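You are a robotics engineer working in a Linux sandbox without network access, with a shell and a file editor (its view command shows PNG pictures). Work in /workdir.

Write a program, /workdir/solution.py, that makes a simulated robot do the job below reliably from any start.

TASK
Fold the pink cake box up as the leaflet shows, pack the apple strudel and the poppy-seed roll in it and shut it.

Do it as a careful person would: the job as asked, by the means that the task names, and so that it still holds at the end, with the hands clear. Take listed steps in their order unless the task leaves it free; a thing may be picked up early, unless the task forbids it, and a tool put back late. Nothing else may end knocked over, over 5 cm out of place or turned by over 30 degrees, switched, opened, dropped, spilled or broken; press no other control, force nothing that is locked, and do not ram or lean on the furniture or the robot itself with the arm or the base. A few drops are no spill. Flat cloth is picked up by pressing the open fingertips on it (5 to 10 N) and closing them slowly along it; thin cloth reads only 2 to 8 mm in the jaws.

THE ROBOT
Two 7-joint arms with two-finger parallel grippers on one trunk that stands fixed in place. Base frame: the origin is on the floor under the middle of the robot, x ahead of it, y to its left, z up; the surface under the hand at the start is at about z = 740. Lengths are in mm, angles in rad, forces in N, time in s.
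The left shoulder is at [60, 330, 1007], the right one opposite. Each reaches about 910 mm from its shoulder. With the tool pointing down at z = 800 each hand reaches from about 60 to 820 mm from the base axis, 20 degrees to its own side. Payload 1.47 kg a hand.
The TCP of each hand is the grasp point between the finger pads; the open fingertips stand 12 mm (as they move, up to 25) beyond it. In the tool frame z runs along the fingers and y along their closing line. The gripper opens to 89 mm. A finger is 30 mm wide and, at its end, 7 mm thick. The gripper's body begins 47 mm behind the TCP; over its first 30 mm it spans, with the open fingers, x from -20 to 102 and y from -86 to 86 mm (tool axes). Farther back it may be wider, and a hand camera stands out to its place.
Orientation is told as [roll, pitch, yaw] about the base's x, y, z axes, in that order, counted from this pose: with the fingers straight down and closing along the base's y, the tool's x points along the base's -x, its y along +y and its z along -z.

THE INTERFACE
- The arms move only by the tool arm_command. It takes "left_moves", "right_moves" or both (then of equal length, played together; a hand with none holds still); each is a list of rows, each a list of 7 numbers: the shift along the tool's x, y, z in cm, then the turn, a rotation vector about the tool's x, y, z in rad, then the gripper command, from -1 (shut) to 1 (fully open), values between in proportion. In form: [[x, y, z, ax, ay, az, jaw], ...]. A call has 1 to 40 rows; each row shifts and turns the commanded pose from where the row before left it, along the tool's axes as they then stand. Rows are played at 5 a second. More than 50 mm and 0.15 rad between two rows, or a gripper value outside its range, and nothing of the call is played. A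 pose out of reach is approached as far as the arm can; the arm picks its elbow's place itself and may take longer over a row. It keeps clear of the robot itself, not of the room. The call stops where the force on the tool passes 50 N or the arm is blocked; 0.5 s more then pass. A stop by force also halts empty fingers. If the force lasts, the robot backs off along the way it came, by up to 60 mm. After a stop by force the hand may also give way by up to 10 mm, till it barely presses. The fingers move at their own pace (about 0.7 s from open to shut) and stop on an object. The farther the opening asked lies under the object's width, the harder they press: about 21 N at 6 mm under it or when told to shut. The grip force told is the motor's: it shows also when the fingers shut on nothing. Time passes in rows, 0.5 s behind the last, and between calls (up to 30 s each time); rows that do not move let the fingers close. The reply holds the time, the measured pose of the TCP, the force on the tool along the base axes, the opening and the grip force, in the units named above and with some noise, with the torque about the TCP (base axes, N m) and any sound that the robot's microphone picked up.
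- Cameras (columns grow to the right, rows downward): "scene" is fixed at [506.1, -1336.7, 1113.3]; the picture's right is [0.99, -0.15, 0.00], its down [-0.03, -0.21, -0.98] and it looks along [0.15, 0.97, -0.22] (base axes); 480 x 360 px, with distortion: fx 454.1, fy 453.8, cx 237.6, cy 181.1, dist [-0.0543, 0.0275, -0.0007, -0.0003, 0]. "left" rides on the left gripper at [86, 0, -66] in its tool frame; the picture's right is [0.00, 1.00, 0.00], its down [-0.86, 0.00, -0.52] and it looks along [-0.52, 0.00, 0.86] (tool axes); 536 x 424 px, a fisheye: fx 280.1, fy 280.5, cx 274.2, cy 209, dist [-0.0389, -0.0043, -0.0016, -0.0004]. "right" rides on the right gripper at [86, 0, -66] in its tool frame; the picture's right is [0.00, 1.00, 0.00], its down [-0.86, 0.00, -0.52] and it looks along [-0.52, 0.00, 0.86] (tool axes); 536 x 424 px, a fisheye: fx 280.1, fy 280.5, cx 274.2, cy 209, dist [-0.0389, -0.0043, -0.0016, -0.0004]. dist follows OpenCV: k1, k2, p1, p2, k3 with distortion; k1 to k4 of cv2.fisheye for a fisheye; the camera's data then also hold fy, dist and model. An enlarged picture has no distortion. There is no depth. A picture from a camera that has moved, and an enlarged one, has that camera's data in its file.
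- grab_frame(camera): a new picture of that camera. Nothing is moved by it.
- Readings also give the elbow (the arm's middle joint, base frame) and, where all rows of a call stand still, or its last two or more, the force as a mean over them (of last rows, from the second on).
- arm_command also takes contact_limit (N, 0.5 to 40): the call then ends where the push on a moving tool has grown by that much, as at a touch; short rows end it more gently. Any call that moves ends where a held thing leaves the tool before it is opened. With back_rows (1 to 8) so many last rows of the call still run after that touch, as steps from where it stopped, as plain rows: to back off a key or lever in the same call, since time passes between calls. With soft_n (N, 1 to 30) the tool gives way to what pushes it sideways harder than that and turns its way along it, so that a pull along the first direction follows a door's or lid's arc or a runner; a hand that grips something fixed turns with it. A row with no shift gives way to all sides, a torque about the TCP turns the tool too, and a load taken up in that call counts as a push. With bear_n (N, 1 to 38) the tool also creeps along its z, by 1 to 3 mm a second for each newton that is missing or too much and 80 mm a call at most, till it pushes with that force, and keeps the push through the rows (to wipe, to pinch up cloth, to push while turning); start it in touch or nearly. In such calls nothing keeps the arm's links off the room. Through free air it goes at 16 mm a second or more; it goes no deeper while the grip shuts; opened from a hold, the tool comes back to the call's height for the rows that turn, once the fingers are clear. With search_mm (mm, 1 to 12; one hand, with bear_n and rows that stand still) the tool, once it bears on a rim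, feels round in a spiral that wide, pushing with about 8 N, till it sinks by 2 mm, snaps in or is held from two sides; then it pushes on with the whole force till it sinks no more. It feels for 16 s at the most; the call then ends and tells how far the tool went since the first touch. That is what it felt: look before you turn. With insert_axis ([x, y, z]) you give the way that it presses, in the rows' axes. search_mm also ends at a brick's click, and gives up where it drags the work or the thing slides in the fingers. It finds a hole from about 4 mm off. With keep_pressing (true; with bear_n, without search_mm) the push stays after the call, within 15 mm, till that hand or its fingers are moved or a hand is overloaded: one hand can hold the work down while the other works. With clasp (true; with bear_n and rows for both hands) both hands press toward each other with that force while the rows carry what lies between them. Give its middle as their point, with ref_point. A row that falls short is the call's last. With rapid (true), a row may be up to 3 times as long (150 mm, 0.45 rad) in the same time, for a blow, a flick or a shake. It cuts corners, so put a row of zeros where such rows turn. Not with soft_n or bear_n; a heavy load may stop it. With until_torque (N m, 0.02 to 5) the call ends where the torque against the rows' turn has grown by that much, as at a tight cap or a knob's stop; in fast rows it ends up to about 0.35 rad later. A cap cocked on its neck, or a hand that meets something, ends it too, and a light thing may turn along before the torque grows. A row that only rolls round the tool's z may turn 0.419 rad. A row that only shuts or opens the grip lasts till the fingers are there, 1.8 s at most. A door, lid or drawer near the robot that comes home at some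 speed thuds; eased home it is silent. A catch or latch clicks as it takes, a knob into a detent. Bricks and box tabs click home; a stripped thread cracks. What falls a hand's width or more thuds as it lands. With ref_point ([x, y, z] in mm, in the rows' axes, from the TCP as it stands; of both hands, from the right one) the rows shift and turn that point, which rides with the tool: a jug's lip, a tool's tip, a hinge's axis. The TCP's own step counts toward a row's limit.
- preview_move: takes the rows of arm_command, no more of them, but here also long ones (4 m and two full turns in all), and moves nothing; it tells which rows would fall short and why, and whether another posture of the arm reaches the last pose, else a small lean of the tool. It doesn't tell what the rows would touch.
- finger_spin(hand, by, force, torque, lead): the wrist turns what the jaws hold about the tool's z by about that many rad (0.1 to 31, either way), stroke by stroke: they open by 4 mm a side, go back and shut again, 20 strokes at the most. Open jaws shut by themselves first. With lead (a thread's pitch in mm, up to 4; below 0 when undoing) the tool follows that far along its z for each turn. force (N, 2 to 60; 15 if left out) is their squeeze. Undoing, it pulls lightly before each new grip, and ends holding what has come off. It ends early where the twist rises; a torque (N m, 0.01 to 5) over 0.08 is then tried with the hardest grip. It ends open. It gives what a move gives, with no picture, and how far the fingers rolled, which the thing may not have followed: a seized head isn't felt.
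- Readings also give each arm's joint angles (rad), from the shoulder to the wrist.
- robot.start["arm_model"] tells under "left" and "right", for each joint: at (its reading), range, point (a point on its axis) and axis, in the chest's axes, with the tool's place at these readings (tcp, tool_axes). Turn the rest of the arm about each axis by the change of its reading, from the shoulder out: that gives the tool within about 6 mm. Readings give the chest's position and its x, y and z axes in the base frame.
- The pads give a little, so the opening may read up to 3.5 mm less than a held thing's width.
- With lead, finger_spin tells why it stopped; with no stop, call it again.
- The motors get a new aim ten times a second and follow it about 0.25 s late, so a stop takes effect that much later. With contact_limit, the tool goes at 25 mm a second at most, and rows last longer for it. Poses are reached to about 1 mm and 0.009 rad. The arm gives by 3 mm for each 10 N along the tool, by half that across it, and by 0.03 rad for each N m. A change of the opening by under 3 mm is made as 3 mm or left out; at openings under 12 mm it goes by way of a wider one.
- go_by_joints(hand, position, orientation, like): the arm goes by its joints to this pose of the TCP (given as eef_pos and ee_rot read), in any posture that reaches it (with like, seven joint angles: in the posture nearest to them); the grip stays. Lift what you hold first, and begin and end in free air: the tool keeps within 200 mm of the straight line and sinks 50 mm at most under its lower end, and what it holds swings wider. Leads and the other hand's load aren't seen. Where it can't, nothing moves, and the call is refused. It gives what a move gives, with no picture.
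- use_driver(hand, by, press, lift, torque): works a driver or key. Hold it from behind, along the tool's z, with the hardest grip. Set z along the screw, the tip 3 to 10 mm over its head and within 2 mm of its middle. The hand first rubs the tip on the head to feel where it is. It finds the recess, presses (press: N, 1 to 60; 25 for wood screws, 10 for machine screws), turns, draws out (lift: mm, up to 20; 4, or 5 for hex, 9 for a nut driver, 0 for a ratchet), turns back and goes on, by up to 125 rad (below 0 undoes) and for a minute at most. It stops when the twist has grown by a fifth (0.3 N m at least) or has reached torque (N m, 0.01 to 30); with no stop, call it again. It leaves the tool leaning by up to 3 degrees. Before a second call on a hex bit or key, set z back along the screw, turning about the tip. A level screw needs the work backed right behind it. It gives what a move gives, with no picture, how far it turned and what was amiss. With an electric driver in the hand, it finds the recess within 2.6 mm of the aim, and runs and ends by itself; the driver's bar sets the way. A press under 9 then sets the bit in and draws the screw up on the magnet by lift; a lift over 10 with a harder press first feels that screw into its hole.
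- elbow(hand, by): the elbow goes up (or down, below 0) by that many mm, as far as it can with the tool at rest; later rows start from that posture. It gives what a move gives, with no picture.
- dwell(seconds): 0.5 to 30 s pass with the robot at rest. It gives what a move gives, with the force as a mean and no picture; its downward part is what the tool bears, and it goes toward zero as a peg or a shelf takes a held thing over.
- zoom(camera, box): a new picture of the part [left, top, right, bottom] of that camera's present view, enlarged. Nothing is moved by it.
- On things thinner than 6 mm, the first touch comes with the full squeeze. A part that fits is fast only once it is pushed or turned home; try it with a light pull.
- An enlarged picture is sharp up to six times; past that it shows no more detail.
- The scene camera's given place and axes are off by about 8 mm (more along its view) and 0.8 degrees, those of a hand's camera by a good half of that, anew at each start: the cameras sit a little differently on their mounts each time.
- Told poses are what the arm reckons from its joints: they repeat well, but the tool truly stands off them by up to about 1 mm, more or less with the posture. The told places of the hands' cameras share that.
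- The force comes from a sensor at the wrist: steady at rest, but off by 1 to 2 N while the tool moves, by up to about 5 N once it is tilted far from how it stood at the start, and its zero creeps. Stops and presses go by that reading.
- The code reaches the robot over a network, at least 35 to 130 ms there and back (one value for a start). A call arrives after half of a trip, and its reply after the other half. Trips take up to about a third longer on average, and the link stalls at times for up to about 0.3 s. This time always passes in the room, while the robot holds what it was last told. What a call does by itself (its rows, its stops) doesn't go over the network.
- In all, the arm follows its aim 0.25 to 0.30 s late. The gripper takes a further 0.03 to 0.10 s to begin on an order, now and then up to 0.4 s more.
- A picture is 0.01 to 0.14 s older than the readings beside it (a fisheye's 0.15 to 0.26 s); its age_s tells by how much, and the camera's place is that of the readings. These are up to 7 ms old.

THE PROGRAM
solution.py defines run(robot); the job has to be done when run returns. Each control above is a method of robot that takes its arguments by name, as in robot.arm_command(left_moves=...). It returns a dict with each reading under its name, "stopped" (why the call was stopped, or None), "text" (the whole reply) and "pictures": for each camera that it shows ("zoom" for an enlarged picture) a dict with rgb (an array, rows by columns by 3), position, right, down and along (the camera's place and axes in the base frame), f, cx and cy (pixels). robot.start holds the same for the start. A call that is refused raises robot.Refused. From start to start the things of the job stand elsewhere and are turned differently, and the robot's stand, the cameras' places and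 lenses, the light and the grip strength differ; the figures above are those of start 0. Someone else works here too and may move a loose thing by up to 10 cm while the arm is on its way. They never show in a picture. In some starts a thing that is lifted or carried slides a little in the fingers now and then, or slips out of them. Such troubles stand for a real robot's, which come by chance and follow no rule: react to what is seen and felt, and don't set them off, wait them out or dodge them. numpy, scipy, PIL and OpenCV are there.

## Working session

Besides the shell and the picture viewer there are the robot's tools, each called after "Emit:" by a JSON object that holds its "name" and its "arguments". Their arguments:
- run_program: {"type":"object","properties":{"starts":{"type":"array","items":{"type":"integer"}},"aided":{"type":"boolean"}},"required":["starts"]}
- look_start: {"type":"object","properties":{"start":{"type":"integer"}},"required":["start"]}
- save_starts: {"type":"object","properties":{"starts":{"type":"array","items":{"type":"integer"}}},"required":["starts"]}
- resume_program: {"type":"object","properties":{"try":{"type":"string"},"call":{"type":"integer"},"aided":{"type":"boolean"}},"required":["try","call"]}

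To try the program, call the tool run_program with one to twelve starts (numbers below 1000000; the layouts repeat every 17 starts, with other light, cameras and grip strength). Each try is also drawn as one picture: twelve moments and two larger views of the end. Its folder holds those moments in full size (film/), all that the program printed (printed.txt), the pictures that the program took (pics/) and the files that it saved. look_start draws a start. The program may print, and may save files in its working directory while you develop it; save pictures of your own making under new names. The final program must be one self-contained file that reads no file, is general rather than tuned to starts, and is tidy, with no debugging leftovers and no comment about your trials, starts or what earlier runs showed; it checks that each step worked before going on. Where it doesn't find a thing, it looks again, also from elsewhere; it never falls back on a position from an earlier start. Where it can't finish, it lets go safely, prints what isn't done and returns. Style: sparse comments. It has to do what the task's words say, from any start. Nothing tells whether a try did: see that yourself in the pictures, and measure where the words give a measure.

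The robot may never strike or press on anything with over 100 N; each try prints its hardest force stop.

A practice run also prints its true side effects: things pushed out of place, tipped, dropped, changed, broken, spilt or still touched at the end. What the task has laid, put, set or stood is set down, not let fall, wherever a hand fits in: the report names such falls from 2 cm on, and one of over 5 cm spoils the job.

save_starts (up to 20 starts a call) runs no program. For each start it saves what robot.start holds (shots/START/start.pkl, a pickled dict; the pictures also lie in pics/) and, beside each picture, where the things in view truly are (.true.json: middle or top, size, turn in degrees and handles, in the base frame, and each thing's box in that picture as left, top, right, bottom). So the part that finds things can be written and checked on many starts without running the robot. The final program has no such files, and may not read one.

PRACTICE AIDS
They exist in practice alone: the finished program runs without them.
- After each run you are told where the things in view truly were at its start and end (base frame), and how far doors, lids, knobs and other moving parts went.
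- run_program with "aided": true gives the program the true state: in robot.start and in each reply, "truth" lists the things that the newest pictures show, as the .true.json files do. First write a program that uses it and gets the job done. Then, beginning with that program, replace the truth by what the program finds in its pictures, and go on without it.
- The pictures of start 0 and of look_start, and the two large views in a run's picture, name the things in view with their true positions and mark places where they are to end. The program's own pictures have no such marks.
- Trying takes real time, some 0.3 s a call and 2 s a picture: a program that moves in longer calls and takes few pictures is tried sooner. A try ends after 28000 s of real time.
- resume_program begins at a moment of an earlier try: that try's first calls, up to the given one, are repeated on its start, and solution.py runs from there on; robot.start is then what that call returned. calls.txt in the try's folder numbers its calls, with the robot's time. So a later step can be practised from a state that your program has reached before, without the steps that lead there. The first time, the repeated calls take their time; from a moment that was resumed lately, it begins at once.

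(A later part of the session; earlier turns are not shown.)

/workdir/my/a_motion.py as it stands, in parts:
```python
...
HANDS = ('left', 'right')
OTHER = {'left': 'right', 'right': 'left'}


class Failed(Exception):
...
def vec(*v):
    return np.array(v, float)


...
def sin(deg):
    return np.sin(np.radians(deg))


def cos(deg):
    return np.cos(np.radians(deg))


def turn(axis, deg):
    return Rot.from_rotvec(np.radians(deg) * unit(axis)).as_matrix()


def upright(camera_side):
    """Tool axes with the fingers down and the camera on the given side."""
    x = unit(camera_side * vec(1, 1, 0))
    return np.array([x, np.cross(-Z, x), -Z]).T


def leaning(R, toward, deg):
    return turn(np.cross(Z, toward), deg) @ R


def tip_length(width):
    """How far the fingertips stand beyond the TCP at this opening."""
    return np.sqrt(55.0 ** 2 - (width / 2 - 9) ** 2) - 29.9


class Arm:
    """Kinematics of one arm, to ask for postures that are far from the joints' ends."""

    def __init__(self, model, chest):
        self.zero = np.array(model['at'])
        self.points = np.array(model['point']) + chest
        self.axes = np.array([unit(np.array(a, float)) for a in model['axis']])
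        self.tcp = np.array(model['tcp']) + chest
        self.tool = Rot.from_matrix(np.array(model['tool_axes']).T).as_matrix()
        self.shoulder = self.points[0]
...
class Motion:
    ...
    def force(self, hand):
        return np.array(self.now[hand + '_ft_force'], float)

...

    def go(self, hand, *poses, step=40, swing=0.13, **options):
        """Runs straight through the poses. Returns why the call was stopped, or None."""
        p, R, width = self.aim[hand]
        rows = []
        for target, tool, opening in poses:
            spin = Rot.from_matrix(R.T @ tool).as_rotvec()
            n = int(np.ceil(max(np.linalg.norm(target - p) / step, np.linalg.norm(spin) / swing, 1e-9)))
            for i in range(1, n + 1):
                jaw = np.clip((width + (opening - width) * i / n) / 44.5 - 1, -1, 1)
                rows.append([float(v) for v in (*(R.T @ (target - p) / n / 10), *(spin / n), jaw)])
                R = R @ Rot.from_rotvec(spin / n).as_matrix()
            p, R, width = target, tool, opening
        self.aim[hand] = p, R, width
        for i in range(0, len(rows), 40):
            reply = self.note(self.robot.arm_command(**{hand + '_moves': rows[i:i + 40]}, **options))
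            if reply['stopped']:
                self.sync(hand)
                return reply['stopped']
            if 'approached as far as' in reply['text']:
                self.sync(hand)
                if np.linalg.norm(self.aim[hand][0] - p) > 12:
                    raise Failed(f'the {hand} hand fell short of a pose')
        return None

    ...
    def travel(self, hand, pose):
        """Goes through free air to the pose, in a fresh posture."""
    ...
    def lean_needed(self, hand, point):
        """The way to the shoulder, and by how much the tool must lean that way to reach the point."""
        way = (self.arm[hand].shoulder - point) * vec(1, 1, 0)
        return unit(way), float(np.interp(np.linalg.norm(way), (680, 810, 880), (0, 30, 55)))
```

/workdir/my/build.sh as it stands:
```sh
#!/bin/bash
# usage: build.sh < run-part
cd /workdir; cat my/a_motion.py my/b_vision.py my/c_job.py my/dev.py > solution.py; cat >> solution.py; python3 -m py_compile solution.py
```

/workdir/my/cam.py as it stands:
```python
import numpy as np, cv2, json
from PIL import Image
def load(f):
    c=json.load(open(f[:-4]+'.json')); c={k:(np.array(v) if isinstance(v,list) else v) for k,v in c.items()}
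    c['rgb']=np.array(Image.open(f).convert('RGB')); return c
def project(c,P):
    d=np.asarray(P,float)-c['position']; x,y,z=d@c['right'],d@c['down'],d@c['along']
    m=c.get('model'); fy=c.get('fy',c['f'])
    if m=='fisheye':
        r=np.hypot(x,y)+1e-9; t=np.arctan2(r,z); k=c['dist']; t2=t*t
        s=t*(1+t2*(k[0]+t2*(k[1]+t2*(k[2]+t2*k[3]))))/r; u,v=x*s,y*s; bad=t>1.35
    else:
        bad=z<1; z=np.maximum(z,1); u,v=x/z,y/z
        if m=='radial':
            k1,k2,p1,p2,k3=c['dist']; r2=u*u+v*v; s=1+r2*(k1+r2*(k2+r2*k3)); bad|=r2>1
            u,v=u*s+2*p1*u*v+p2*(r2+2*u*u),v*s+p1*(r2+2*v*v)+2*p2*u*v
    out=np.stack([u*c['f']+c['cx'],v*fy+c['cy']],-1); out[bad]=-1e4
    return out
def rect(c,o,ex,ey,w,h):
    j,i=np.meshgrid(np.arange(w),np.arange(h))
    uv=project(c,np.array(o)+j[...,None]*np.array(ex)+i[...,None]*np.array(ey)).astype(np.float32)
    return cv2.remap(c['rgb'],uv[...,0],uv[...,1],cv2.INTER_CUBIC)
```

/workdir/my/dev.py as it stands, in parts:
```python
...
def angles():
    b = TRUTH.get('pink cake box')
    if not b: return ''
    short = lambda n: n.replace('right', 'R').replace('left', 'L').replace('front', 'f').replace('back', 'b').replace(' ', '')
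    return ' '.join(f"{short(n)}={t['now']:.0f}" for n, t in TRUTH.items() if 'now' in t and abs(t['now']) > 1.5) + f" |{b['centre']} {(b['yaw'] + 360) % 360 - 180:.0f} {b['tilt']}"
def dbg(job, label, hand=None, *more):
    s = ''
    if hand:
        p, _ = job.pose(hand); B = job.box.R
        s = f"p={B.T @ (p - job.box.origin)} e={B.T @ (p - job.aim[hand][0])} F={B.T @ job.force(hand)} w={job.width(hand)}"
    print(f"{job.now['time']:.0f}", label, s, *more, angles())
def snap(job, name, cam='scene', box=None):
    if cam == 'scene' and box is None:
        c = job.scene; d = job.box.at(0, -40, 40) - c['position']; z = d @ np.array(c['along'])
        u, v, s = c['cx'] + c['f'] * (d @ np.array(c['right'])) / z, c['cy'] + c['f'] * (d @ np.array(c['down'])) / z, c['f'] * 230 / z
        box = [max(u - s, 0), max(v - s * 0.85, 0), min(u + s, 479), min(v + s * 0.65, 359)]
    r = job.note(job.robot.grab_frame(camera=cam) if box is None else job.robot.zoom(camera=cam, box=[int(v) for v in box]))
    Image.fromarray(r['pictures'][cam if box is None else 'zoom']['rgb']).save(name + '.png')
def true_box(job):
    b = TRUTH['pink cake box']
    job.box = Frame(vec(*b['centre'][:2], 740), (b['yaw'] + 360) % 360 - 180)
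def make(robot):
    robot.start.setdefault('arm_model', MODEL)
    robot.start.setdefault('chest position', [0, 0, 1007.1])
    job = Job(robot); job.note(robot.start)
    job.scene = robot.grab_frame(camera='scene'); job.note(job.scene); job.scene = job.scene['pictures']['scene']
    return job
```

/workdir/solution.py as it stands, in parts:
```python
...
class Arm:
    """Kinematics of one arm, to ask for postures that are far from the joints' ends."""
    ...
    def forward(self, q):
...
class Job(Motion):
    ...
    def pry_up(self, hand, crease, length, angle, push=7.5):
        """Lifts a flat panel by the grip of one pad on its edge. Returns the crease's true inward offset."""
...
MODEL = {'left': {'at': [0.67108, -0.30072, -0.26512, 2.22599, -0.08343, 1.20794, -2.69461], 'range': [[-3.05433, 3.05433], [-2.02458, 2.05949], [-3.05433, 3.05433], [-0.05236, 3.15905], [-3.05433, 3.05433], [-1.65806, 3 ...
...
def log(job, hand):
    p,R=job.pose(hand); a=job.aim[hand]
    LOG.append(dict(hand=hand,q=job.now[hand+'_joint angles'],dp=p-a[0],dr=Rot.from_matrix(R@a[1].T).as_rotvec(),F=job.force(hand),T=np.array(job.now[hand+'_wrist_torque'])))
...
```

```bash
cd /workdir; cat > /tmp/fit.py <<'EOF'
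import pickle,sys,numpy as np
sys.path.insert(0,'/workdir')
import solution as S
from scipy.optimize import nnls
L=pickle.load(open('/workdir/runs/024_start0/log.pkl','rb'))
arm=S.Arm(S.MODEL['right'],np.array([0,0,1007.1]))
np.set_printoptions(precision=2,suppress=True)
for extra in (0,1,2):
  A=[];b=[]
  for s in L:
    at,tool,pts,ax=arm.forward(np.array(s['q']))
    J=np.vstack([np.cross(ax,at-pts).T,ax.T])
    tau=J.T@np.r_[s['F'],(s['T']*1000 if extra==2 else np.cross(24*tool[:,2],s['F']))]
    M=(J*tau)*1e-6; M[3:]*=200
    z=tool[:,2]; al=z*(z@s['F'])
    if extra: M=np.c_[M,np.r_[al,0,0,0],np.r_[s['F']-al,0,0,0]]
    A.append(M); b.append(np.r_[s['dp'],200*s['dr']])
  A=np.vstack(A);b=np.hstack(b)
  c,_=nnls(A,b); print(c); r=(A@c-b).reshape(-1,6); print('rms',r.std(0),r.mean(0))
  P=(A@c).reshape(-1,6)
  if extra==1:
    for s,p in list(zip(L,P))[:24]: print(s['F'],s['dp'],p[:3],s['T'],np.round(s['q'],1))
EOF
python3 /tmp/fit.py
```

```text
[0.31 1.9  2.04 0.2  5.99 5.12 0.  ]
rms [0.66 0.58 0.85 0.43 0.83 0.35] [ 0.44  0.07 -0.22 -0.26 -0.29  0.06]
[0.18 0.66 2.02 1.04 5.69 3.57 0.   0.36 0.06]
rms [0.5  0.5  0.53 0.39 0.41 0.35] [-0.03  0.02  0.1  -0.13 -0.21  0.03]
[-2.9  1.3  6.6] [ 0.  -0.1  3.1] [ 0.02 -0.22  3.2 ] [0.06 0.03 0.  ] [-0.5  0.4 -0.   2.2  0.   0.6 -0.5]
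[-5.4  2.8 12.8] [ 0.  -0.1  6. ] [ 0.18 -0.22  6.23] [0.09 0.14 0.  ] [-0.5  0.4 -0.   2.2  0.   0.6 -0.5]
[2.2 2.  9.3] [3.9 0.  6.1] [3.99 0.06 6.33] [ 0.07  0.06 -0.03] [-0.5  0.4 -0.   2.2  0.   0.5 -0.5]
[-0.6  3.9 17.3] [ 3.9  0.  10.1] [ 4.49  0.06 10.37] [ 0.11  0.28 -0.04] [-0.5  0.4 -0.   2.2  0.   0.6 -0.5]
[ 5.5  2.3 14. ] [ 7.7  0.1 10.2] [ 7.35 -0.31 10.3 ] [ 0.06  0.06 -0.05] [-0.5  0.4 -0.   2.2  0.   0.5 -0.5]
[ 5.6 -3.3 12.2] [ 7.6 -4.8 10.3] [ 6.7  -3.85 10.09] [-0.03  0.05  0.02] [-0.5  0.4 -0.   2.2  0.   0.5 -0.5]
[ 4.4  8.  15.9] [ 7.5  4.6 10.2] [ 7.39  3.29 10.25] [ 0.22  0.14 -0.11] [-0.5  0.4 -0.   2.2  0.   0.5 -0.5]
[-4.5  3.5 18.8] [ 1.7 -0.5 10. ] [ 2.42 -0.6  10.28] [ 0.13  0.3  -0.02] [-0.5  0.4 -0.   2.2  0.   0.6 -0.5]
[3.2 0.2 5.6] [ 2.9 -0.4  4.2] [ 3.54 -0.58  4.51] [-0.01  0.05  0.  ] [-0.5  0.4 -0.   2.2  0.   0.5 -0.5]
[-2.3  0.8  4.4] [0.2 0.3 3.1] [0.27 0.06 2.85] [ 0.01  0.07 -0.01] [-0.3  0.9  0.   1.2 -0.   1.  -0.3]
[-5.   1.6  8.8] [0.5 0.2 6. ] [0.34 0.05 5.59] [0.02 0.15 0.  ] [-0.3  0.9  0.   1.2 -0.   1.  -0.3]
[3.7 0.6 5.6] [3.7 0.2 6.6] [3.89 0.64 5.98] [-0.03  0.04 -0.02] [-0.3  0.9  0.   1.3 -0.   0.9 -0.3]
[ 0.9  1.4 11.2] [ 3.7  0.3 10.5] [4.28 0.52 9.69] [ 0.    0.14 -0.02] [-0.3  0.9  0.   1.3 -0.   0.9 -0.3]
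[ 5.7 -0.4  9.2] [ 5.8  0.4 10.5] [ 6.01 -0.39  9.81] [ 0.06  0.02 -0.01] [-0.3  0.9  0.   1.3 -0.   0.9 -0.3]
[ 3.7 -3.   9.2] [ 4.3 -3.4 10.3] [ 4.52 -3.28  9.37] [-0.05  0.08  0.03] [-0.3  0.9  0.   1.3 -0.   0.9 -0.3]
[-1.1  7.1 13.3] [ 4.5  6.3 10.2] [ 4.7   5.74 10.14] [ 0.16  0.27 -0.12] [-0.3  0.9  0.   1.3 -0.   0.9 -0.3]
[-8.   2.9 14.5] [ 0.1  0.6 10.2] [0.71 0.39 9.22] [ 0.05  0.26 -0.06] [-0.3  0.9  0.   1.3 -0.   1.  -0.3]
[1.2 0.7 4.7] [2.  0.6 4.3] [2.26 0.45 4.32] [ 0.03  0.   -0.04] [-0.3  0.9  0.   1.3 -0.   1.  -0.3]
[-1.2  0.3  1.7] [0.   0.12 0.69] [-0.29  0.39  0.7 ] [-0.04  0.   -0.01] [ 0.4  0.3  0.1  2.3  0.   0.6 -2.6]
[-1.7  0.4  2.3] [0.21 0.14 0.69] [-0.45  0.52  0.93] [ 0.06 -0.02  0.  ] [ 0.4  0.3  0.1  2.3  0.   0.6 -2.6]
[-5.1  0.6  4.1] [-2.08  0.26  0.79] [-2.12  0.88  1.03] [0.01 0.08 0.  ] [ 0.4  0.3  0.1  2.3  0.   0.6 -2.6]
[-8.9 -0.1  6.1] [-3.07  0.07  0.69] [-3.98  0.72  1.01] [-0.01  0.1  -0.02] [ 0.4  0.3  0.1  2.3  0.   0.6 -2.6]
[-8.9 -0.1  6.1] [-3.07  0.07  0.69] [-3.98  0.72  1.01] [-0.01  0.1  -0.02] [ 0.4  0.3  0.1  2.3  0.   0.6 -2.6]
[-4.3  1.   0.1] [-2.37 -0.53 -1.31] [-2.71  0.65 -1.08] [ 0.    0.1  -0.01] [ 0.4  0.3  0.1  2.3  0.   0.6 -2.6]
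[0.28 0.74 1.97 1.03 5.8  3.77 0.   0.35 0.05]
rms [0.5  0.49 0.5  0.38 0.38 0.36] [-0.06  0.03  0.09 -0.13 -0.18  0.01]
```

```bash
cd /workdir; python3 my/lay.py | cut -c1-200
```

```text
 0 box [607.0, -113.0] -5 board [765.0, 186.0] -145.0
 1 box [656.0, -212.0] 7 board [656.0, 136.0] 153.0
 2 box [652.0, -252.0] -1 board [504.0, 146.0] -11.0
 3 box [570.0, -228.0] -28 board [684.0, 97.0] -106.0
 4 box [573.0, -182.0] -41 board [530.0, 167.0] -145.0
 5 box [564.0, -291.0] 27 board [653.0, 196.0] -17.0
 6 box [588.0, -74.0] 11 board [0, 0] 0
 7 box [645.0, -90.0] 9 board [0, 0] 0
 8 box [637.0, -379.0] -41 board [596.0, 59.0] 93.0
 9 box [621.0, -102.0] 20 board [0, 0] 0
10 box [547.0, -302.0] -11 board [0, 0] 0 | folded green t-shirt [648.0, 670.0, 771.0] [189.0, 229.0, 21.0] -89.0 | folded blue t-shirt [640.0, 661.0, 750.0] [189.0, 229.0, 21.0] -91.0
11 box [560.0, -107.0] -23 board [636.0, 258.0] 1.0 | leaven crock [960.0, 350.0, 821.0] [140.0, 133.0, 162.0] -90.0
12 box [641.0, -218.0] -6 board [0, 0] 0 | folded green t-shirt [648.0, 770.0, 771.0] [189.0, 229.0, 21.0] -89.0 | folded blue t-shirt [640.0, 761.0, 750.0] [189.0, 229.0, 21.0] -91.0
13 box [621.0, -140.0] -36 board [589.0, 223.0] 129.0
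14 box [572.0, -300.0] 1 board [0, 0] 0 | folded green t-shirt [648.0, 720.0, 771.0] [189.0, 229.0, 21.0] -89.0 | folded blue t-shirt [640.0, 711.0, 750.0] [189.0, 229.0, 21.0] -91.0
15 box [631.0, -222.0] -11 board [0, 0] 0 | folded green t-shirt [698.0, 720.0, 771.0] [189.0, 229.0, 21.0] -89.0 | folded blue t-shirt [690.0, 711.0, 750.0] [189.0, 229.0, 21.0] -91.0
16 box [520.0, -252.0] -3 board [546.0, 114.0] 40.0
```

View /workdir/my/m.png

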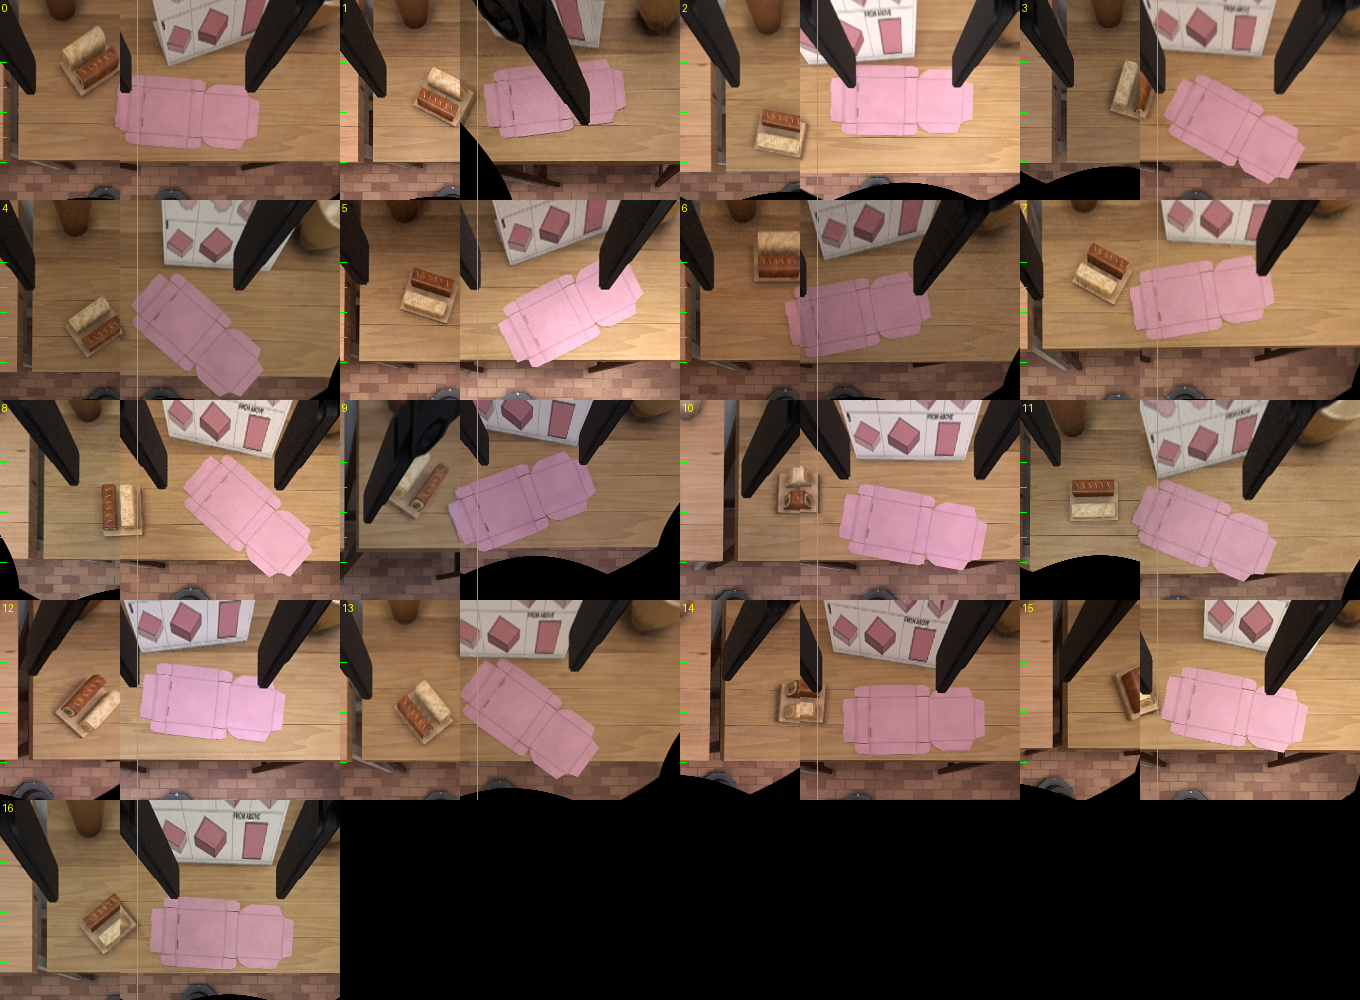

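```bash
cd /workdir; python3 - <<'EOF'
s=open('my/a_motion.py').read()
s=s.replace("""OTHER = {'left': 'right', 'right': 'left'}
""","""OTHER = {'left': 'right', 'right': 'left'}
JOINT_GIVE = np.array([0.2, 0.7, 2.0, 1.0, 5.7, 3.6, 0.0]) * 1e-6
""")
s=s.replace('''class Arm:
''','''def tip_corner(R, way):
    """From the TCP to that corner of the shut fingers' end which leads along the way."""
    return R @ (vec(15, 7, 0) * np.clip(R.T @ way * 20, -1, 1) + vec(0, 0, tip_length(0)))


class Arm:
''')
s=s.replace('''    def go(self, hand, *poses''','''    def against(self, hand, pose, force):
        """What to ask for, so that the arm stands at the pose while the force bears on the fingertips."""
        p, R, opening = pose
        at, _, points, axes = self.arm[hand].forward(np.array(self.now[hand + '_joint angles']))
        J = np.vstack([np.cross(axes, at - points).T, axes.T])
        give = J @ (JOINT_GIVE * (J.T @ np.r_[force, np.cross(24 * R[:, 2], force)]))
        shift = give[:3] + 0.06 * force + 0.3 * R[:, 2] * (R[:, 2] @ force)
        return p - shift, Rot.from_rotvec(-give[3:]).as_matrix() @ R, opening

    def go(self, hand, *poses''')
open('my/a_motion.py','w').write(s)
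EOF
cp my/c_job.py my/c_job_old.py
cat > my/c_job.py <<'EOF'


class Frame:
    """The box's frame: origin under the middle of its floor, y toward the front wall."""

    def __init__(self, origin, yaw):
        self.origin, self.yaw, self.R = origin, yaw, turn(Z, yaw)

    def at(self, *p):
        return self.origin + self.R @ vec(*p)

    def way(self, x, y):
        return self.R @ vec(x, y, 0)


class Crease:
    """A crease that lies on the counter, with the panel that is to be folded about it."""

    def __init__(self, point, inward, length):
        self.point, self.inward, self.length = point + 1.5 * Z, inward, length
        self.along = np.cross(inward, Z)

    def outward(self, angle):
        return sin(angle) * Z - cos(angle) * self.inward

    def onward(self, angle):
        return cos(angle) * Z + sin(angle) * self.inward

    def face(self, angle, radius):
        """A point of the panel's outer face when it is folded up by the angle."""
        return self.point + radius * self.outward(angle) - 1.5 * self.onward(angle)


def raised(pose, by):
    return pose[0] + by * Z, pose[1], pose[2]


class Job(Motion):
    def hold(self, hand, spot, newtons, brace=0 * Z):
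        """Presses the card on the counter with shut fingers, leaning away from the other hand."""
        point = self.box.at(*spot, 3)
        if hand == 'left':
            way, lean = self.lean_needed(hand, point)
            R = leaning(upright(-way), way, max(lean, 25))
        else:
            way = self.box.way(0, -1)
            R = leaning(upright(way), way, 20)
        pose = point - tip_corner(R, -Z), R, 0
        self.travel(hand, raised(pose, 100))
        stop = self.go(hand, raised(pose, 6), pose, *[self.against(hand, pose, (newtons * Z + brace) * k) for k in (0.3, 0.6, 1, 1, 1)])
        dbg(self, 'hold', hand, stop, self.now['text'][:150])
        self.held = pose

    def let_go(self, hand):
        self.go(hand, self.held, raised(self.held, 10), raised(self.held, 100))

    def fold_over(self, hand, crease, R, angle, slide=0 * Z, push=15):
        """Pries a flat panel up by friction on its edge, then takes it from behind and folds it over."""
        corner = tip_corner(R, crease.inward - 2 * Z)
        length = crease.length

        def at(point, force=0 * Z):
            return self.against(hand, (point - corner, R, 0), force)

        def pry(a, share=1.0):
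            return at(crease.face(a, length), share * (push * crease.outward(a) - min(a / 12, 1) * 5.2 * crease.onward(a)))

        start = crease.face(0, length + 7)
        self.travel(hand, at(start + 100 * Z))
        edge = crease.face(0, length)
        stop = self.go(hand, at(start + 5 * Z), at(start, 1.5 * Z), at(edge, 2.5 * Z - 1.5 * crease.inward),
                at(edge, 2.5 * Z - 0.5 * push * crease.inward), pry(0), pry(0))
        dbg(self, 'pushed', hand, stop, self.now['text'][:150], self.force(OTHER[hand]))
        stop = self.go(hand, *[pry(a) for a in (4, 8, 12, 18, 26, 36, 48, 60)])
        dbg(self, 'pried', hand, stop, self.now['text'][:150], self.force(OTHER[hand]))
        stop = self.go(hand, pry(50, 0.7), pry(38, 0.4), pry(26, 0), at(crease.face(20, length + 9)))
        dbg(self, 'back', hand, stop)
        path = [at(crease.face(20, length + 9) + slide - 12 * Z)]
        for a in np.linspace(20, angle, 12):
            point = crease.face(a, length) + 9 * R[:, 2] if a < 95 else crease.face(a, length - 9)
            path.append(at(point + slide, -np.interp(a, (25, 60), (0, 5)) * (crease.inward if a < 95 else crease.onward(a))))
        stop = self.go(hand, *path)
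        dbg(self, 'over', hand, stop)
        clear = at(crease.face(55, length + 12) + slide)
        self.go(hand, *path[-3:5:-2], clear, raised(clear, 70))
        dbg(self, 'folded')

    def fold_side(self, side):
        self.locate()
        inward = self.box.way(-side, 0)
        self.hold('left', (-25 * side, 50), 32, 7 * inward)
        self.locate()
        crease = Crease(self.box.at(91.5 * side, 10, 0), inward, 48)
        R = leaning(leaning(upright(self.box.way(0, -1)), self.box.way(0, -1), 15), inward, 5 if side < 0 else 12)
        self.fold_over('right', crease, R, 138, self.box.way(0, -60))
        self.let_go('left')

    def locate(self):
        true_box(self)
EOF
my/build.sh <<'EOF'
def run(robot):
    job=make(robot)
    job.fold_side(-1); dbg(job,'end','left'); snap(job,'a')
    job.fold_side(1); dbg(job,'end','left'); snap(job,'b')
EOF
```

```text
(no output)
```

Emit:
{"name": "run_program", "arguments": {"starts": [0], "aided": true}}

```text
start 0: the program ran to its end; ended at 49 s after 23 calls; force stops 1, the hardest at 50 N; side effects: none; picture: runs/025_start0/film.png
truly, at the start (base frame, mm): pink cake box middle [607.0, -113.0, 741.0], turned 175.0 degrees; apple strudel middle [800.0, 210.0, 769.0], turned -145.0 degrees; pink cake box inside top [607.0, -115.0, 743.0], turned 175.0 degrees; poppy-seed roll middle [731.0, 162.0, 769.0], turned -145.0 degrees; pink cake box right front ear middle [502.0, 18.0, 741.0], turned to -0.0 degrees (shut 90.0, open 0.0); pink cake box right back ear middle [482.0, -223.0, 741.0], turned to 0.0 degrees (shut 90.0, open 0.0); pink cake box right side middle [492.0, -104.0, 741.0], turned to 0.0 degrees (shut 90.0, open 0.0); pink cake box inner wall middle [622.0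, 61.0, 741.0], turned to 0.0 degrees (shut 90.0, open 0.0); pink cake box right lid wing middle [481.0, -343.0, 741.0], turned to 0.0 degrees (shut 90.0, open 0.0); pink cake box wall top middle [619.0, 34.0, 741.0], turned to -0.0 degrees (shut 90.0, open 0.0); pink cake box front wall middle [617.0, 7.0, 741.0], turned to -0.0 degrees (shut 90.0, open 0.0); pink cake box back wall middle [597.0, -234.0, 741.0], turned to -0.0 degrees (shut 90.0, open 0.0); pink cake box lid middle [587.0, -349.0, 741.0], turned to 0.0 degrees (shut 90.0, open 0.0); cooling board middle [765.0, 186.0, 747.0], turned -145.0 degrees; pink cake box left back ear middle [712.0, -243.0, 741.0], turned to 0.0 degrees (shut 90.0, open 0.0); pink cake box lid flap middle [578.0, -459.0, 741.0], turned to 0.0 degrees (shut 90.0, open 0.0)
truly, at the end (base frame, mm): pink cake box middle [614.0, -112.0, 741.0], turned 176.0 degrees; apple strudel middle [800.0, 210.0, 769.0], turned -145.0 degrees; pink cake box inside top [614.0, -114.0, 743.0], turned 176.0 degrees; poppy-seed roll middle [731.0, 162.0, 769.0], turned -145.0 degrees; pink cake box back wall middle [605.0, -232.0, 742.0], turned to 0.0 degrees (shut 90.0, open 0.0); pink cake box front wall middle [624.0, 8.0, 742.0], turned to 0.8 degrees (shut 90.0, open 0.0); pink cake box wall top middle [626.0, 36.0, 742.0], turned to -0.0 degrees (shut 90.0, open 0.0); pink cake box right side middle [499.0, -103.0, 744.0], turned to 4.8 degrees (shut 90.0, open 0.0); pink cake box left back ear middle [720.0, -241.0, 742.0], turned to 0.6 degrees (shut 90.0, open 0.0); pink cake box right front ear middle [509.0, 19.0, 744.0], turned to 0.5 degrees (shut 90.0, open 0.0); pink cake box left side middle [730.0, -121.0, 742.0], turned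 to 0.3 degrees (shut 90.0, open 0.0); pink cake box inner wall middle [628.0, 63.0, 743.0], turned to -0.0 degrees (shut 90.0, open 0.0); pink cake box right back ear middle [490.0, -223.0, 744.0], turned to 0.1 degrees (shut 90.0, open 0.0); pink cake box left front ear middle [739.0, 1.0, 742.0], turned to 0.5 degrees (shut 90.0, open 0.0); pink cake box lid middle [596.0, -348.0, 742.0], turned to -0.0 degrees (shut 90.0, open 0.0); pink cake box left lid wing middle [701.0, -359.0, 742.0], turned to 0.0 degrees (shut 90.0, open 0.0)
truly, parts that move: pink cake box right front ear turns from 90 (shut) to 0 (open) degrees: -0 at the start, -0 to 0.5 on the way, 0.5 at the end; pink cake box right back ear turns from 90 (shut) to 0 (open) degrees: 0 at the start, 0 to 0.1 on the way, 0.1 at the end; pink cake box right side turns from 90 (shut) to 0 (open) degrees: 0 at the start, 0 to 4.8 on the way, 4.8 at the end; pink cake box inner wall turns from 90 (shut) to 0 (open) degrees: 0 at the start, 0 to 0 on the way, -0 at the end; pink cake box right lid wing turns from 90 (shut) to 0 (open) degrees: 0 at the start, 0 to 0.2 on the way, 0.2 at the end; pink cake box wall top turns from 90 (shut) to 0 (open) degrees: -0 at the start, -0 to -0 on the way, -0 at the end; pink cake box front wall turns from 90 (shut) to 0 (open) degrees: -0 at the start, -0 to 0.8 on the way, 0.8 at the end; pink cake box back wall turns from 90 (shut) to 0 (open) degrees: -0 at the start, -0 to 0.1 on the way, 0 at the end
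8 hold p=[28.6 47.7 30.5] e=[11.6 -2.6 33.3] F=[-2.1  3.2 33.9] w=0.0 None time: 8.2
left_eef_pos: [639.6, -68.0, 770.5]
left_ee_rot: [0.0, 0.417, 2.538]
left_ft_force: [-1.8, 3.4, 33.9]
left_mean force: [-1.82, 3.5, 33.25]
l  |[607.0, -113.0, 741.0] -5 0
18 pushed p=[-142.7   17.6   28.4] e=[-8.2  1.6 -3.7] F=[-10.    1.   -0.3] w=0.0 None time: 17.8
left_eef_pos: [639.8, -68.1, 770.5]
left_ee_rot: [0.0, 0.417, 2.538]
left_ft_force: [-1.0, 2.9, 33.3]
left_wrist_torque: [0.31, 0.04, 0.1]
 [-1.   2.9 33.3]  |[607.0, -114.0, 741.0] -5 0
20 pried p=[-116.1   15.3   67.1] e=[-0.7 -0.2 -0.2] F=[ 0.2 -0.1  0.2] w=0.0 None time: 20.0
left_eef_pos: [640.2, -68.6, 770.5]
left_ee_rot: [0.0, 0.421, 2.538]
left_ft_force: [0.0, 2.4, 33.0]
left_wrist_torque: [0.27, 0.0, 0.09]
l [ 0.   2.4 33. ] Rside=5 |[608.0, -114.0, 741.0] -4 0
22 back p=[-149.9   18.    47.5] e=[ 0.2 -0.2 -0. ] F=[ 0.2 -0.1  0.3] w=0.0 None Rside=5 |[608.0, -114.0, 741.0] -4 0
26 over p=[-66.  -42.6  55.1] e=[ 0.7 -0.  -0.2] F=[ 0.  -0.1  0.5] w=0.0 None Rside=5 |[608.0, -114.0, 741.0] -4 0
28 folded  Rside=5 |[608.0, -114.0, 741.0] -4 0
29 end p=[ 27.9  48.5 132.6] e=[0.  0.1 1.2] F=[ 0.1 -1.  -0.4] w=0.0 Rside=5 |[607.0, -114.0, 741.0] -4 0
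33 hold p=[-20.8  47.4  30.6] e=[ 4.1 -7.2 28.3] F=[-9.6  1.4 33.8] w=0.0 None time: 33.0
left_eef_pos: [589.6, -65.3, 770.6]
left_ee_rot: [0.005, 0.421, 2.504]
left_ft_force: [-9.5, 2.1, 33.8]
left_mean force: [-9.61, 2.03, 33.5 Rside=5 |[608.0, -114.0, 741.0] -4 0
37 pushed p=[18.7 -1.6 64.5] e=[-113.5  -23.3   39.7] F=[11.  -3.3 29. ] w=0.0 None time: 36.9
left_eef_pos: [593.2, -59.0, 770.5]
left_ee_rot: [-0.003, 0.41, 2.515]
left_ft_force: [-4.0, 0.2, -0.8]
left_wrist_torque: [0.64, -0.55, -0 [-4.   0.2 -0.8] Rside=5 |[614.0, -112.0, 741.0] -4 0
39 pried p=[-15.4  -1.1  76. ] e=[-123.1  -21.3   16.7] F=[ 0.1 -0.1  0.5] w=0.0 None time: 39.1
left_eef_pos: [595.7, -59.4, 773.2]
left_ee_rot: [0.023, 0.412, 2.538]
left_ft_force: [0.1, -1.1, -0.7]
left_wrist_torque: [0.13, -0.03, 0. [ 0.1 -1.1 -0.7] Rside=5 |[614.0, -112.0, 741.0] -4 0
41 back p=[22.4 -2.4 64.7] e=[-124.3  -20.6   16.8] F=[-4.  -0.2  9.5] w=0.0 None Rside=5 |[615.0, -112.0, 741.0] -5 0
44 over p=[-60.9 -63.   80.4] e=[-122.4  -21.7   27.3] F=[-0.   0.1  0.5] w=0.0 None Rside=5 |[614.0, -112.0, 741.0] -4 0
47 folded  Rside=5 |[614.0, -112.0, 741.0] -4 0
48 end p=[-14.2  51.3 161.8] e=[ 9.   3.2 30.4] F=[-0.1 -1.3 -0.9] w=0.0 Rside=5 |[614.0, -112.0, 741.0] -4 0
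```

```bash
cd /workdir; python3 - <<'EOF'
s=open('my/c_job.py').read()
a=s.index("    def fold_over"); b=s.index("    def locate")
s=s[:a]+'''    def pry_up(self, hand, crease, R, angle, push=16):
        """Lifts a flat panel by the friction of the shut fingers on its edge."""
        corner = tip_corner(R, crease.inward - 2 * Z)
        length = crease.length

        def at(point, force=0 * Z):
            return self.against(hand, (point - corner, R, 0), force)

        def pry(a, share=1.0):
            return at(crease.face(a, length), share * (push * crease.outward(a) - min(a / 12, 1) * 5.2 * crease.onward(a)))

        start, edge = crease.face(0, length + 7), crease.face(0, length)
        self.go(hand, at(start + 5 * Z), at(start, 1.5 * Z), at(edge, 2.5 * Z - 1.5 * crease.inward),
                at(edge, 2.5 * Z - 0.5 * push * crease.inward), pry(0), pry(0))
        for a in (0, 0, 3, 6, 9, 12, 15, 18, 22, 26, 32, 40, 50, 60):
            F = -self.force(hand)
            p, Rm = self.pose(hand)
            c = p + Rm @ R.T @ corner - crease.point
            th = np.degrees(np.arctan2(c[2] + 1.5, -c @ crease.inward))
            felt = -F @ crease.outward(th)
            print(f"  {a} th={th:.1f} r={np.hypot(c[2] + 1.5, c @ crease.inward):.1f} al={c @ crease.along:.1f} R={felt:.1f} T={F @ crease.onward(th):.1f} A={F @ crease.along:.1f}", self.box.R.T @ self.force(OTHER[hand]), angles(), self.now['stopped'] or '')
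            if felt < 3:
                break
            length -= 0.6 * (push - felt)
            self.go(hand, pry(a), pry(a))
        self.shift(hand, 80 * Z)

    def fold_side(self, side):
        self.locate()
        inward = self.box.way(-side, 0)
        R = leaning(leaning(upright(self.box.way(0, -1)), self.box.way(0, -1), 15), inward, 5 if side < 0 else 12)
        self.travel('right', (self.box.at(150 * side, -20, 130), R, 0))
        self.hold('left', (-25 * side, 50), 32, 7 * inward)
        self.locate()
        crease = Crease(self.box.at(91.5 * side, 10, 0), inward, 48)
        self.pry_up('right', crease, R, 60)
        self.let_go('left')
        self.shift('left', vec(-50, 150, 50))

'''+s[b:]
s=s.replace(", stop, self.now['text'][:150])",", stop)")
open('my/c_job.py','w').write(s)
EOF
my/build.sh <<'EOF'
def run(robot):
    job=make(robot)
    job.fold_side(-1); dbg(job,'end','left')
    job.fold_side(1); dbg(job,'end','left')
EOF
```

```text
(no output)
```

Emit:
{"name": "run_program", "arguments": {"starts": [0], "aided": true}}

```text
start 0: the program ran to its end; ended at 66 s after 45 calls; force stops 0; side effects: none; picture: runs/026_start0/film.png
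truly, at the start (base frame, mm): pink cake box middle [607.0, -113.0, 741.0], turned 175.0 degrees; apple strudel middle [800.0, 210.0, 769.0], turned -145.0 degrees; pink cake box inside top [607.0, -115.0, 743.0], turned 175.0 degrees; poppy-seed roll middle [731.0, 162.0, 769.0], turned -145.0 degrees; pink cake box right front ear middle [502.0, 18.0, 741.0], turned to -0.0 degrees (shut 90.0, open 0.0); pink cake box right back ear middle [482.0, -223.0, 741.0], turned to 0.0 degrees (shut 90.0, open 0.0); pink cake box right side middle [492.0, -104.0, 741.0], turned to 0.0 degrees (shut 90.0, open 0.0); pink cake box inner wall middle [622.0, 61.0, 741.0], turned to 0.0 degrees (shut 90.0, open 0.0); pink cake box right lid wing middle [481.0, -343.0, 741.0], turned to 0.0 degrees (shut 90.0, open 0.0); pink cake box wall top middle [619.0, 34.0, 741.0], turned to -0.0 degrees (shut 90.0, open 0.0); pink cake box front wall middle [617.0, 7.0, 741.0], turned to -0.0 degrees (shut 90.0, open 0.0); pink cake box back wall middle [597.0, -234.0, 741.0], turned to -0.0 degrees (shut 90.0, open 0.0); pink cake box lid middle [587.0, -349.0, 741.0], turned to 0.0 degrees (shut 90.0, open 0.0); cooling board middle [765.0, 186.0, 747.0], turned -145.0 degrees; pink cake box left back ear middle [712.0, -243.0, 741.0], turned to 0.0 degrees (shut 90.0, open 0.0); pink cake box lid flap middle [578.0, -459.0, 741.0], turned to 0.0 degrees (shut 90.0, open 0.0)
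truly, at the end (base frame, mm): pink cake box middle [609.0, -114.0, 741.0], turned 176.0 degrees; apple strudel middle [800.0, 210.0, 769.0], turned -145.0 degrees; pink cake box inside top [609.0, -116.0, 743.0], turned 176.0 degrees; poppy-seed roll middle [731.0, 162.0, 769.0], turned -145.0 degrees; pink cake box left side middle [722.0, -122.0, 753.0], turned to 27.3 degrees (shut 90.0, open 0.0); pink cake box left front ear middle [730.0, 1.0, 753.0], turned to 0.0 degrees (shut 90.0, open 0.0); pink cake box left back ear middle [713.0, -242.0, 752.0], turned to 0.0 degrees (shut 90.0, open 0.0); pink cake box right front ear middle [503.0, 16.0, 750.0], turned to 0.0 degrees (shut 90.0, open 0.0); pink cake box front wall middle [617.0, 7.0, 742.0], turned to 0.0 degrees (shut 90.0, open 0.0); pink cake box inner wall middle [621.0, 61.0, 742.0], turned to -0.0 degrees (shut 90.0, open 0.0); pink cake box wall top middle [619.0, 34.0, 742.0], turned to -0.0 degrees (shut 90.0, open 0.0); pink cake box back wall middle [601.0, -235.0, 741.0], turned to 0.0 degrees (shut 90.0, open 0.0); pink cake box right side middle [495.0, -106.0, 750.0], turned to 21.1 degrees (shut 90.0, open 0.0); pink cake box right back ear middle [487.0, -226.0, 750.0], turned to 0.0 degrees (shut 90.0, open 0.0); pink cake box left lid wing middle [698.0, -360.0, 742.0], turned to 0.0 degrees (shut 90.0, open 0.0); cake box leaflet middle [946.0, -290.0, 873.0], turned -70.0 degrees
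truly, parts that move: pink cake box right front ear turns from 90 (shut) to 0 (open) degrees: -0 at the start, -0 to -0 on the way, 0 at the end; pink cake box right back ear turns from 90 (shut) to 0 (open) degrees: 0 at the start, 0 to 0 on the way, 0 at the end; pink cake box right side turns from 90 (shut) to 0 (open) degrees: 0 at the start, 0 to 50.3 on the way, 21.1 at the end; pink cake box inner wall turns from 90 (shut) to 0 (open) degrees: 0 at the start, 0 to 0 on the way, -0 at the end; pink cake box right lid wing turns from 90 (shut) to 0 (open) degrees: 0 at the start, 0 to 0 on the way, 0 at the end; pink cake box wall top turns from 90 (shut) to 0 (open) degrees: -0 at the start, -0 to -0 on the way, -0 at the end; pink cake box front wall turns from 90 (shut) to 0 (open) degrees: -0 at the start, -0 to -0 on the way, 0 at the end; pink cake box back wall turns from 90 (shut) to 0 (open) degrees: -0 at the start, -0 to 0.1 on the way, 0 at the end
.3  1.  31.2] Rside=16 |[610.0, -114.0, 741.0] -4 0 
  26 th=19.4 r=42.7 al=3.4 R=15.9 T=5.5 A=-2.2 [ 4.8  0.8 30.9] Rside=18 |[610.0, -114.0, 741.0] -4 0 
  32 th=22.6 r=42.5 al=3.3 R=16.1 T=5.6 A=-2.6 [ 4.8  0.9 31. ] Rside=21 |[610.0, -114.0, 741.0] -4 0 
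  40 th=28.6 r=42.6 al=3.2 R=16.0 T=5.8 A=-2.5 [ 4.9  0.8 30.8] Rside=26 |[610.0, -114.0, 741.0] -4 0 
  50 th=34.9 r=42.4 al=3.3 R=17.7 T=5.9 A=-2.6 [ 5.4  0.6 30.7] Rside=32 |[610.0, -114.0, 741.0] -4 0 
  60 th=44.9 r=42.2 al=3.1 R=15.0 T=5.9 A=-2.5 [ 5.4  0.9 30.5] Rside=41 |[611.0, -114.0, 741.0] -4 0 
38 end p=[-34.8 193.6 181.6] e=[0.2 0.2 0.2] F=[ 0.3 -1.1 -0.4] w=0.0 Rside=21 |[609.0, -114.0, 741.0] -4 0
44 hold p=[-21.   47.9  30.4] e=[ 3.9 -6.7 28.2] F=[-11.1   1.7  34.4] w=0.0 None Rside=21 |[609.0, -114.0, 741.0] -4 0
  0 th=1.5 r=46.9 al=0.3 R=12.8 T=-0.1 A=0.8 [-10.2   1.5  34.2] Rside=21 |[609.0, -114.0, 741.0] -4 0 
  0 th=1.8 r=46.1 al=0.3 R=16.9 T=0.4 A=0.1 [-10.4   1.7  34.4] Rside=21 Lside=2 |[609.0, -114.0, 741.0] -4 0 
  3 th=1.9 r=46.1 al=0.1 R=17.0 T=0.5 A=0.2 [-10.5   1.6  34.4] Rside=21 Lside=2 |[609.0, -114.0, 741.0] -4 0 
  6 th=4.4 r=46.1 al=0.3 R=15.5 T=1.6 A=0.2 [-10.5   1.5  34.2] Rside=21 Lside=4 |[609.0, -114.0, 741.0] -4 0 
  9 th=7.1 r=46.4 al=-0.0 R=14.5 T=2.4 A=1.3 [-10.5   1.5  34.3] Rside=21 Lside=7 |[609.0, -114.0, 741.0] -4 0 
  12 th=11.3 r=46.0 al=-0.1 R=15.4 T=3.7 A=1.3 [-10.6   1.6  34.4] Rside=21 Lside=11 |[609.0, -114.0, 741.0] -4 0 
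  15 th=14.1 r=46.0 al=-0.2 R=15.5 T=4.8 A=1.2 [-10.5   1.8  34.6] Rside=21 Lside=14 |[609.0, -114.0, 741.0] -4 0 
  18 th=16.3 r=45.8 al=-0.0 R=15.8 T=4.9 A=0.9 [-10.8   1.6  34.5] Rside=21 Lside=16 |[609.0, -114.0, 741.0] -4 0 
  22 th=19.7 r=45.9 al=-0.1 R=15.8 T=5.2 A=1.0 [-10.6   1.8  34.6] Rside=21 Lside=19 |[609.0, -114.0, 741.0] -4 0 
  26 th=22.8 r=45.8 al=-0.3 R=15.5 T=5.2 A=1.2 [-10.8   1.6  34.4] Rside=21 Lside=22 |[609.0, -114.0, 741.0] -4 0 
  32 th=26.6 r=45.6 al=-0.2 R=15.5 T=5.3 A=1.3 [-10.7   1.6  34.3] Rside=21 Lside=26 |[609.0, -114.0, 741.0] -4 0 
  40 th=33.2 r=45.7 al=-0.2 R=15.2 T=5.1 A=0.9 [-10.8   1.5  34.5] Rside=21 Lside=32 |[609.0, -114.0, 741.0] -4 0 
  50 th=41.1 r=44.6 al=-0.1 R=15.1 T=5.2 A=0.5 [-10.6   1.7  34.5] Rside=21 Lside=40 |[609.0, -114.0, 741.0] -4 0 
  60 th=50.4 r=44.7 al=-0.2 R=15.5 T=5.7 A=0.7 [-10.4   1.4  34. ] Rside=21 Lside=48 |[609.0, -114.0, 741.0] -4 0 
66 end p=[-83.2 194.5 181. ] e=[-0.6  0.1 -0.4] F=[-0.4 -1.1 -0.8] w=0.0 Rside=21 Lside=27 |[609.0, -114.0, 741.0] -4 0
```

```bash
cd /workdir; head -12 runs/026_start0/printed.txt
```

```text
15 hold p=[28.5 48.1 30.6] e=[11.5 -2.4 33.4] F=[-1.6  3.3 33.8] w=0.0 None  |[607.0, -113.0, 741.0] -5 0
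  0 th=0.4 r=46.7 al=0.9 R=10.6 T=-0.0 A=0.9 [-0.4  3.1 33.2]  |[607.0, -113.0, 741.0] -5 0 
  0 th=0.1 r=44.2 al=2.5 R=15.4 T=-1.1 A=-0.8 [ 2.6  1.7 32. ]  |[609.0, -114.0, 741.0] -4 0 
  3 th=0.2 r=44.1 al=2.6 R=15.3 T=-1.0 A=-0.7 [ 2.9  1.6 31.9]  |[609.0, -114.0, 741.0] -4 0 
  6 th=1.9 r=43.7 al=2.9 R=15.8 T=0.6 A=-1.5 [ 3.2  1.6 31.7] Rside=2 |[609.0, -114.0, 741.0] -4 0 
  9 th=5.0 r=43.6 al=2.9 R=15.2 T=1.9 A=-1.7 [ 3.5  1.5 31.6] Rside=5 |[609.0, -114.0, 741.0] -4 0 
  12 th=8.2 r=43.3 al=2.9 R=16.0 T=2.7 A=-2.0 [ 3.9  1.2 31.4] Rside=8 |[610.0, -114.0, 741.0] -4 0 
  15 th=12.5 r=43.1 al=3.3 R=16.1 T=4.1 A=-2.2 [ 4.   1.1 31.2] Rside=12 |[610.0, -114.0, 741.0] -4 0 
  18 th=13.8 r=42.9 al=3.3 R=16.1 T=4.7 A=-2.1 [ 4.5  1.2 31.1] Rside=13 |[610.0, -114.0, 741.0] -4 0 
  22 th=17.2 r=43.3 al=3.4 R=14.2 T=5.3 A=-1.8 [ 4.3  1.  31.2] Rside=16 |[610.0, -114.0, 741.0] -4 0 
  26 th=19.4 r=42.7 al=3.4 R=15.9 T=5.5 A=-2.2 [ 4.8  0.8 30.9] Rside=18 |[610.0, -114.0, 741.0] -4 0 
  32 th=22.6 r=42.5 al=3.3 R=16.1 T=5.6 A=-2.6 [ 4.8  0.9 31. ] Rside=21 |[610.0, -114.0, 741.0] -4 0 
```

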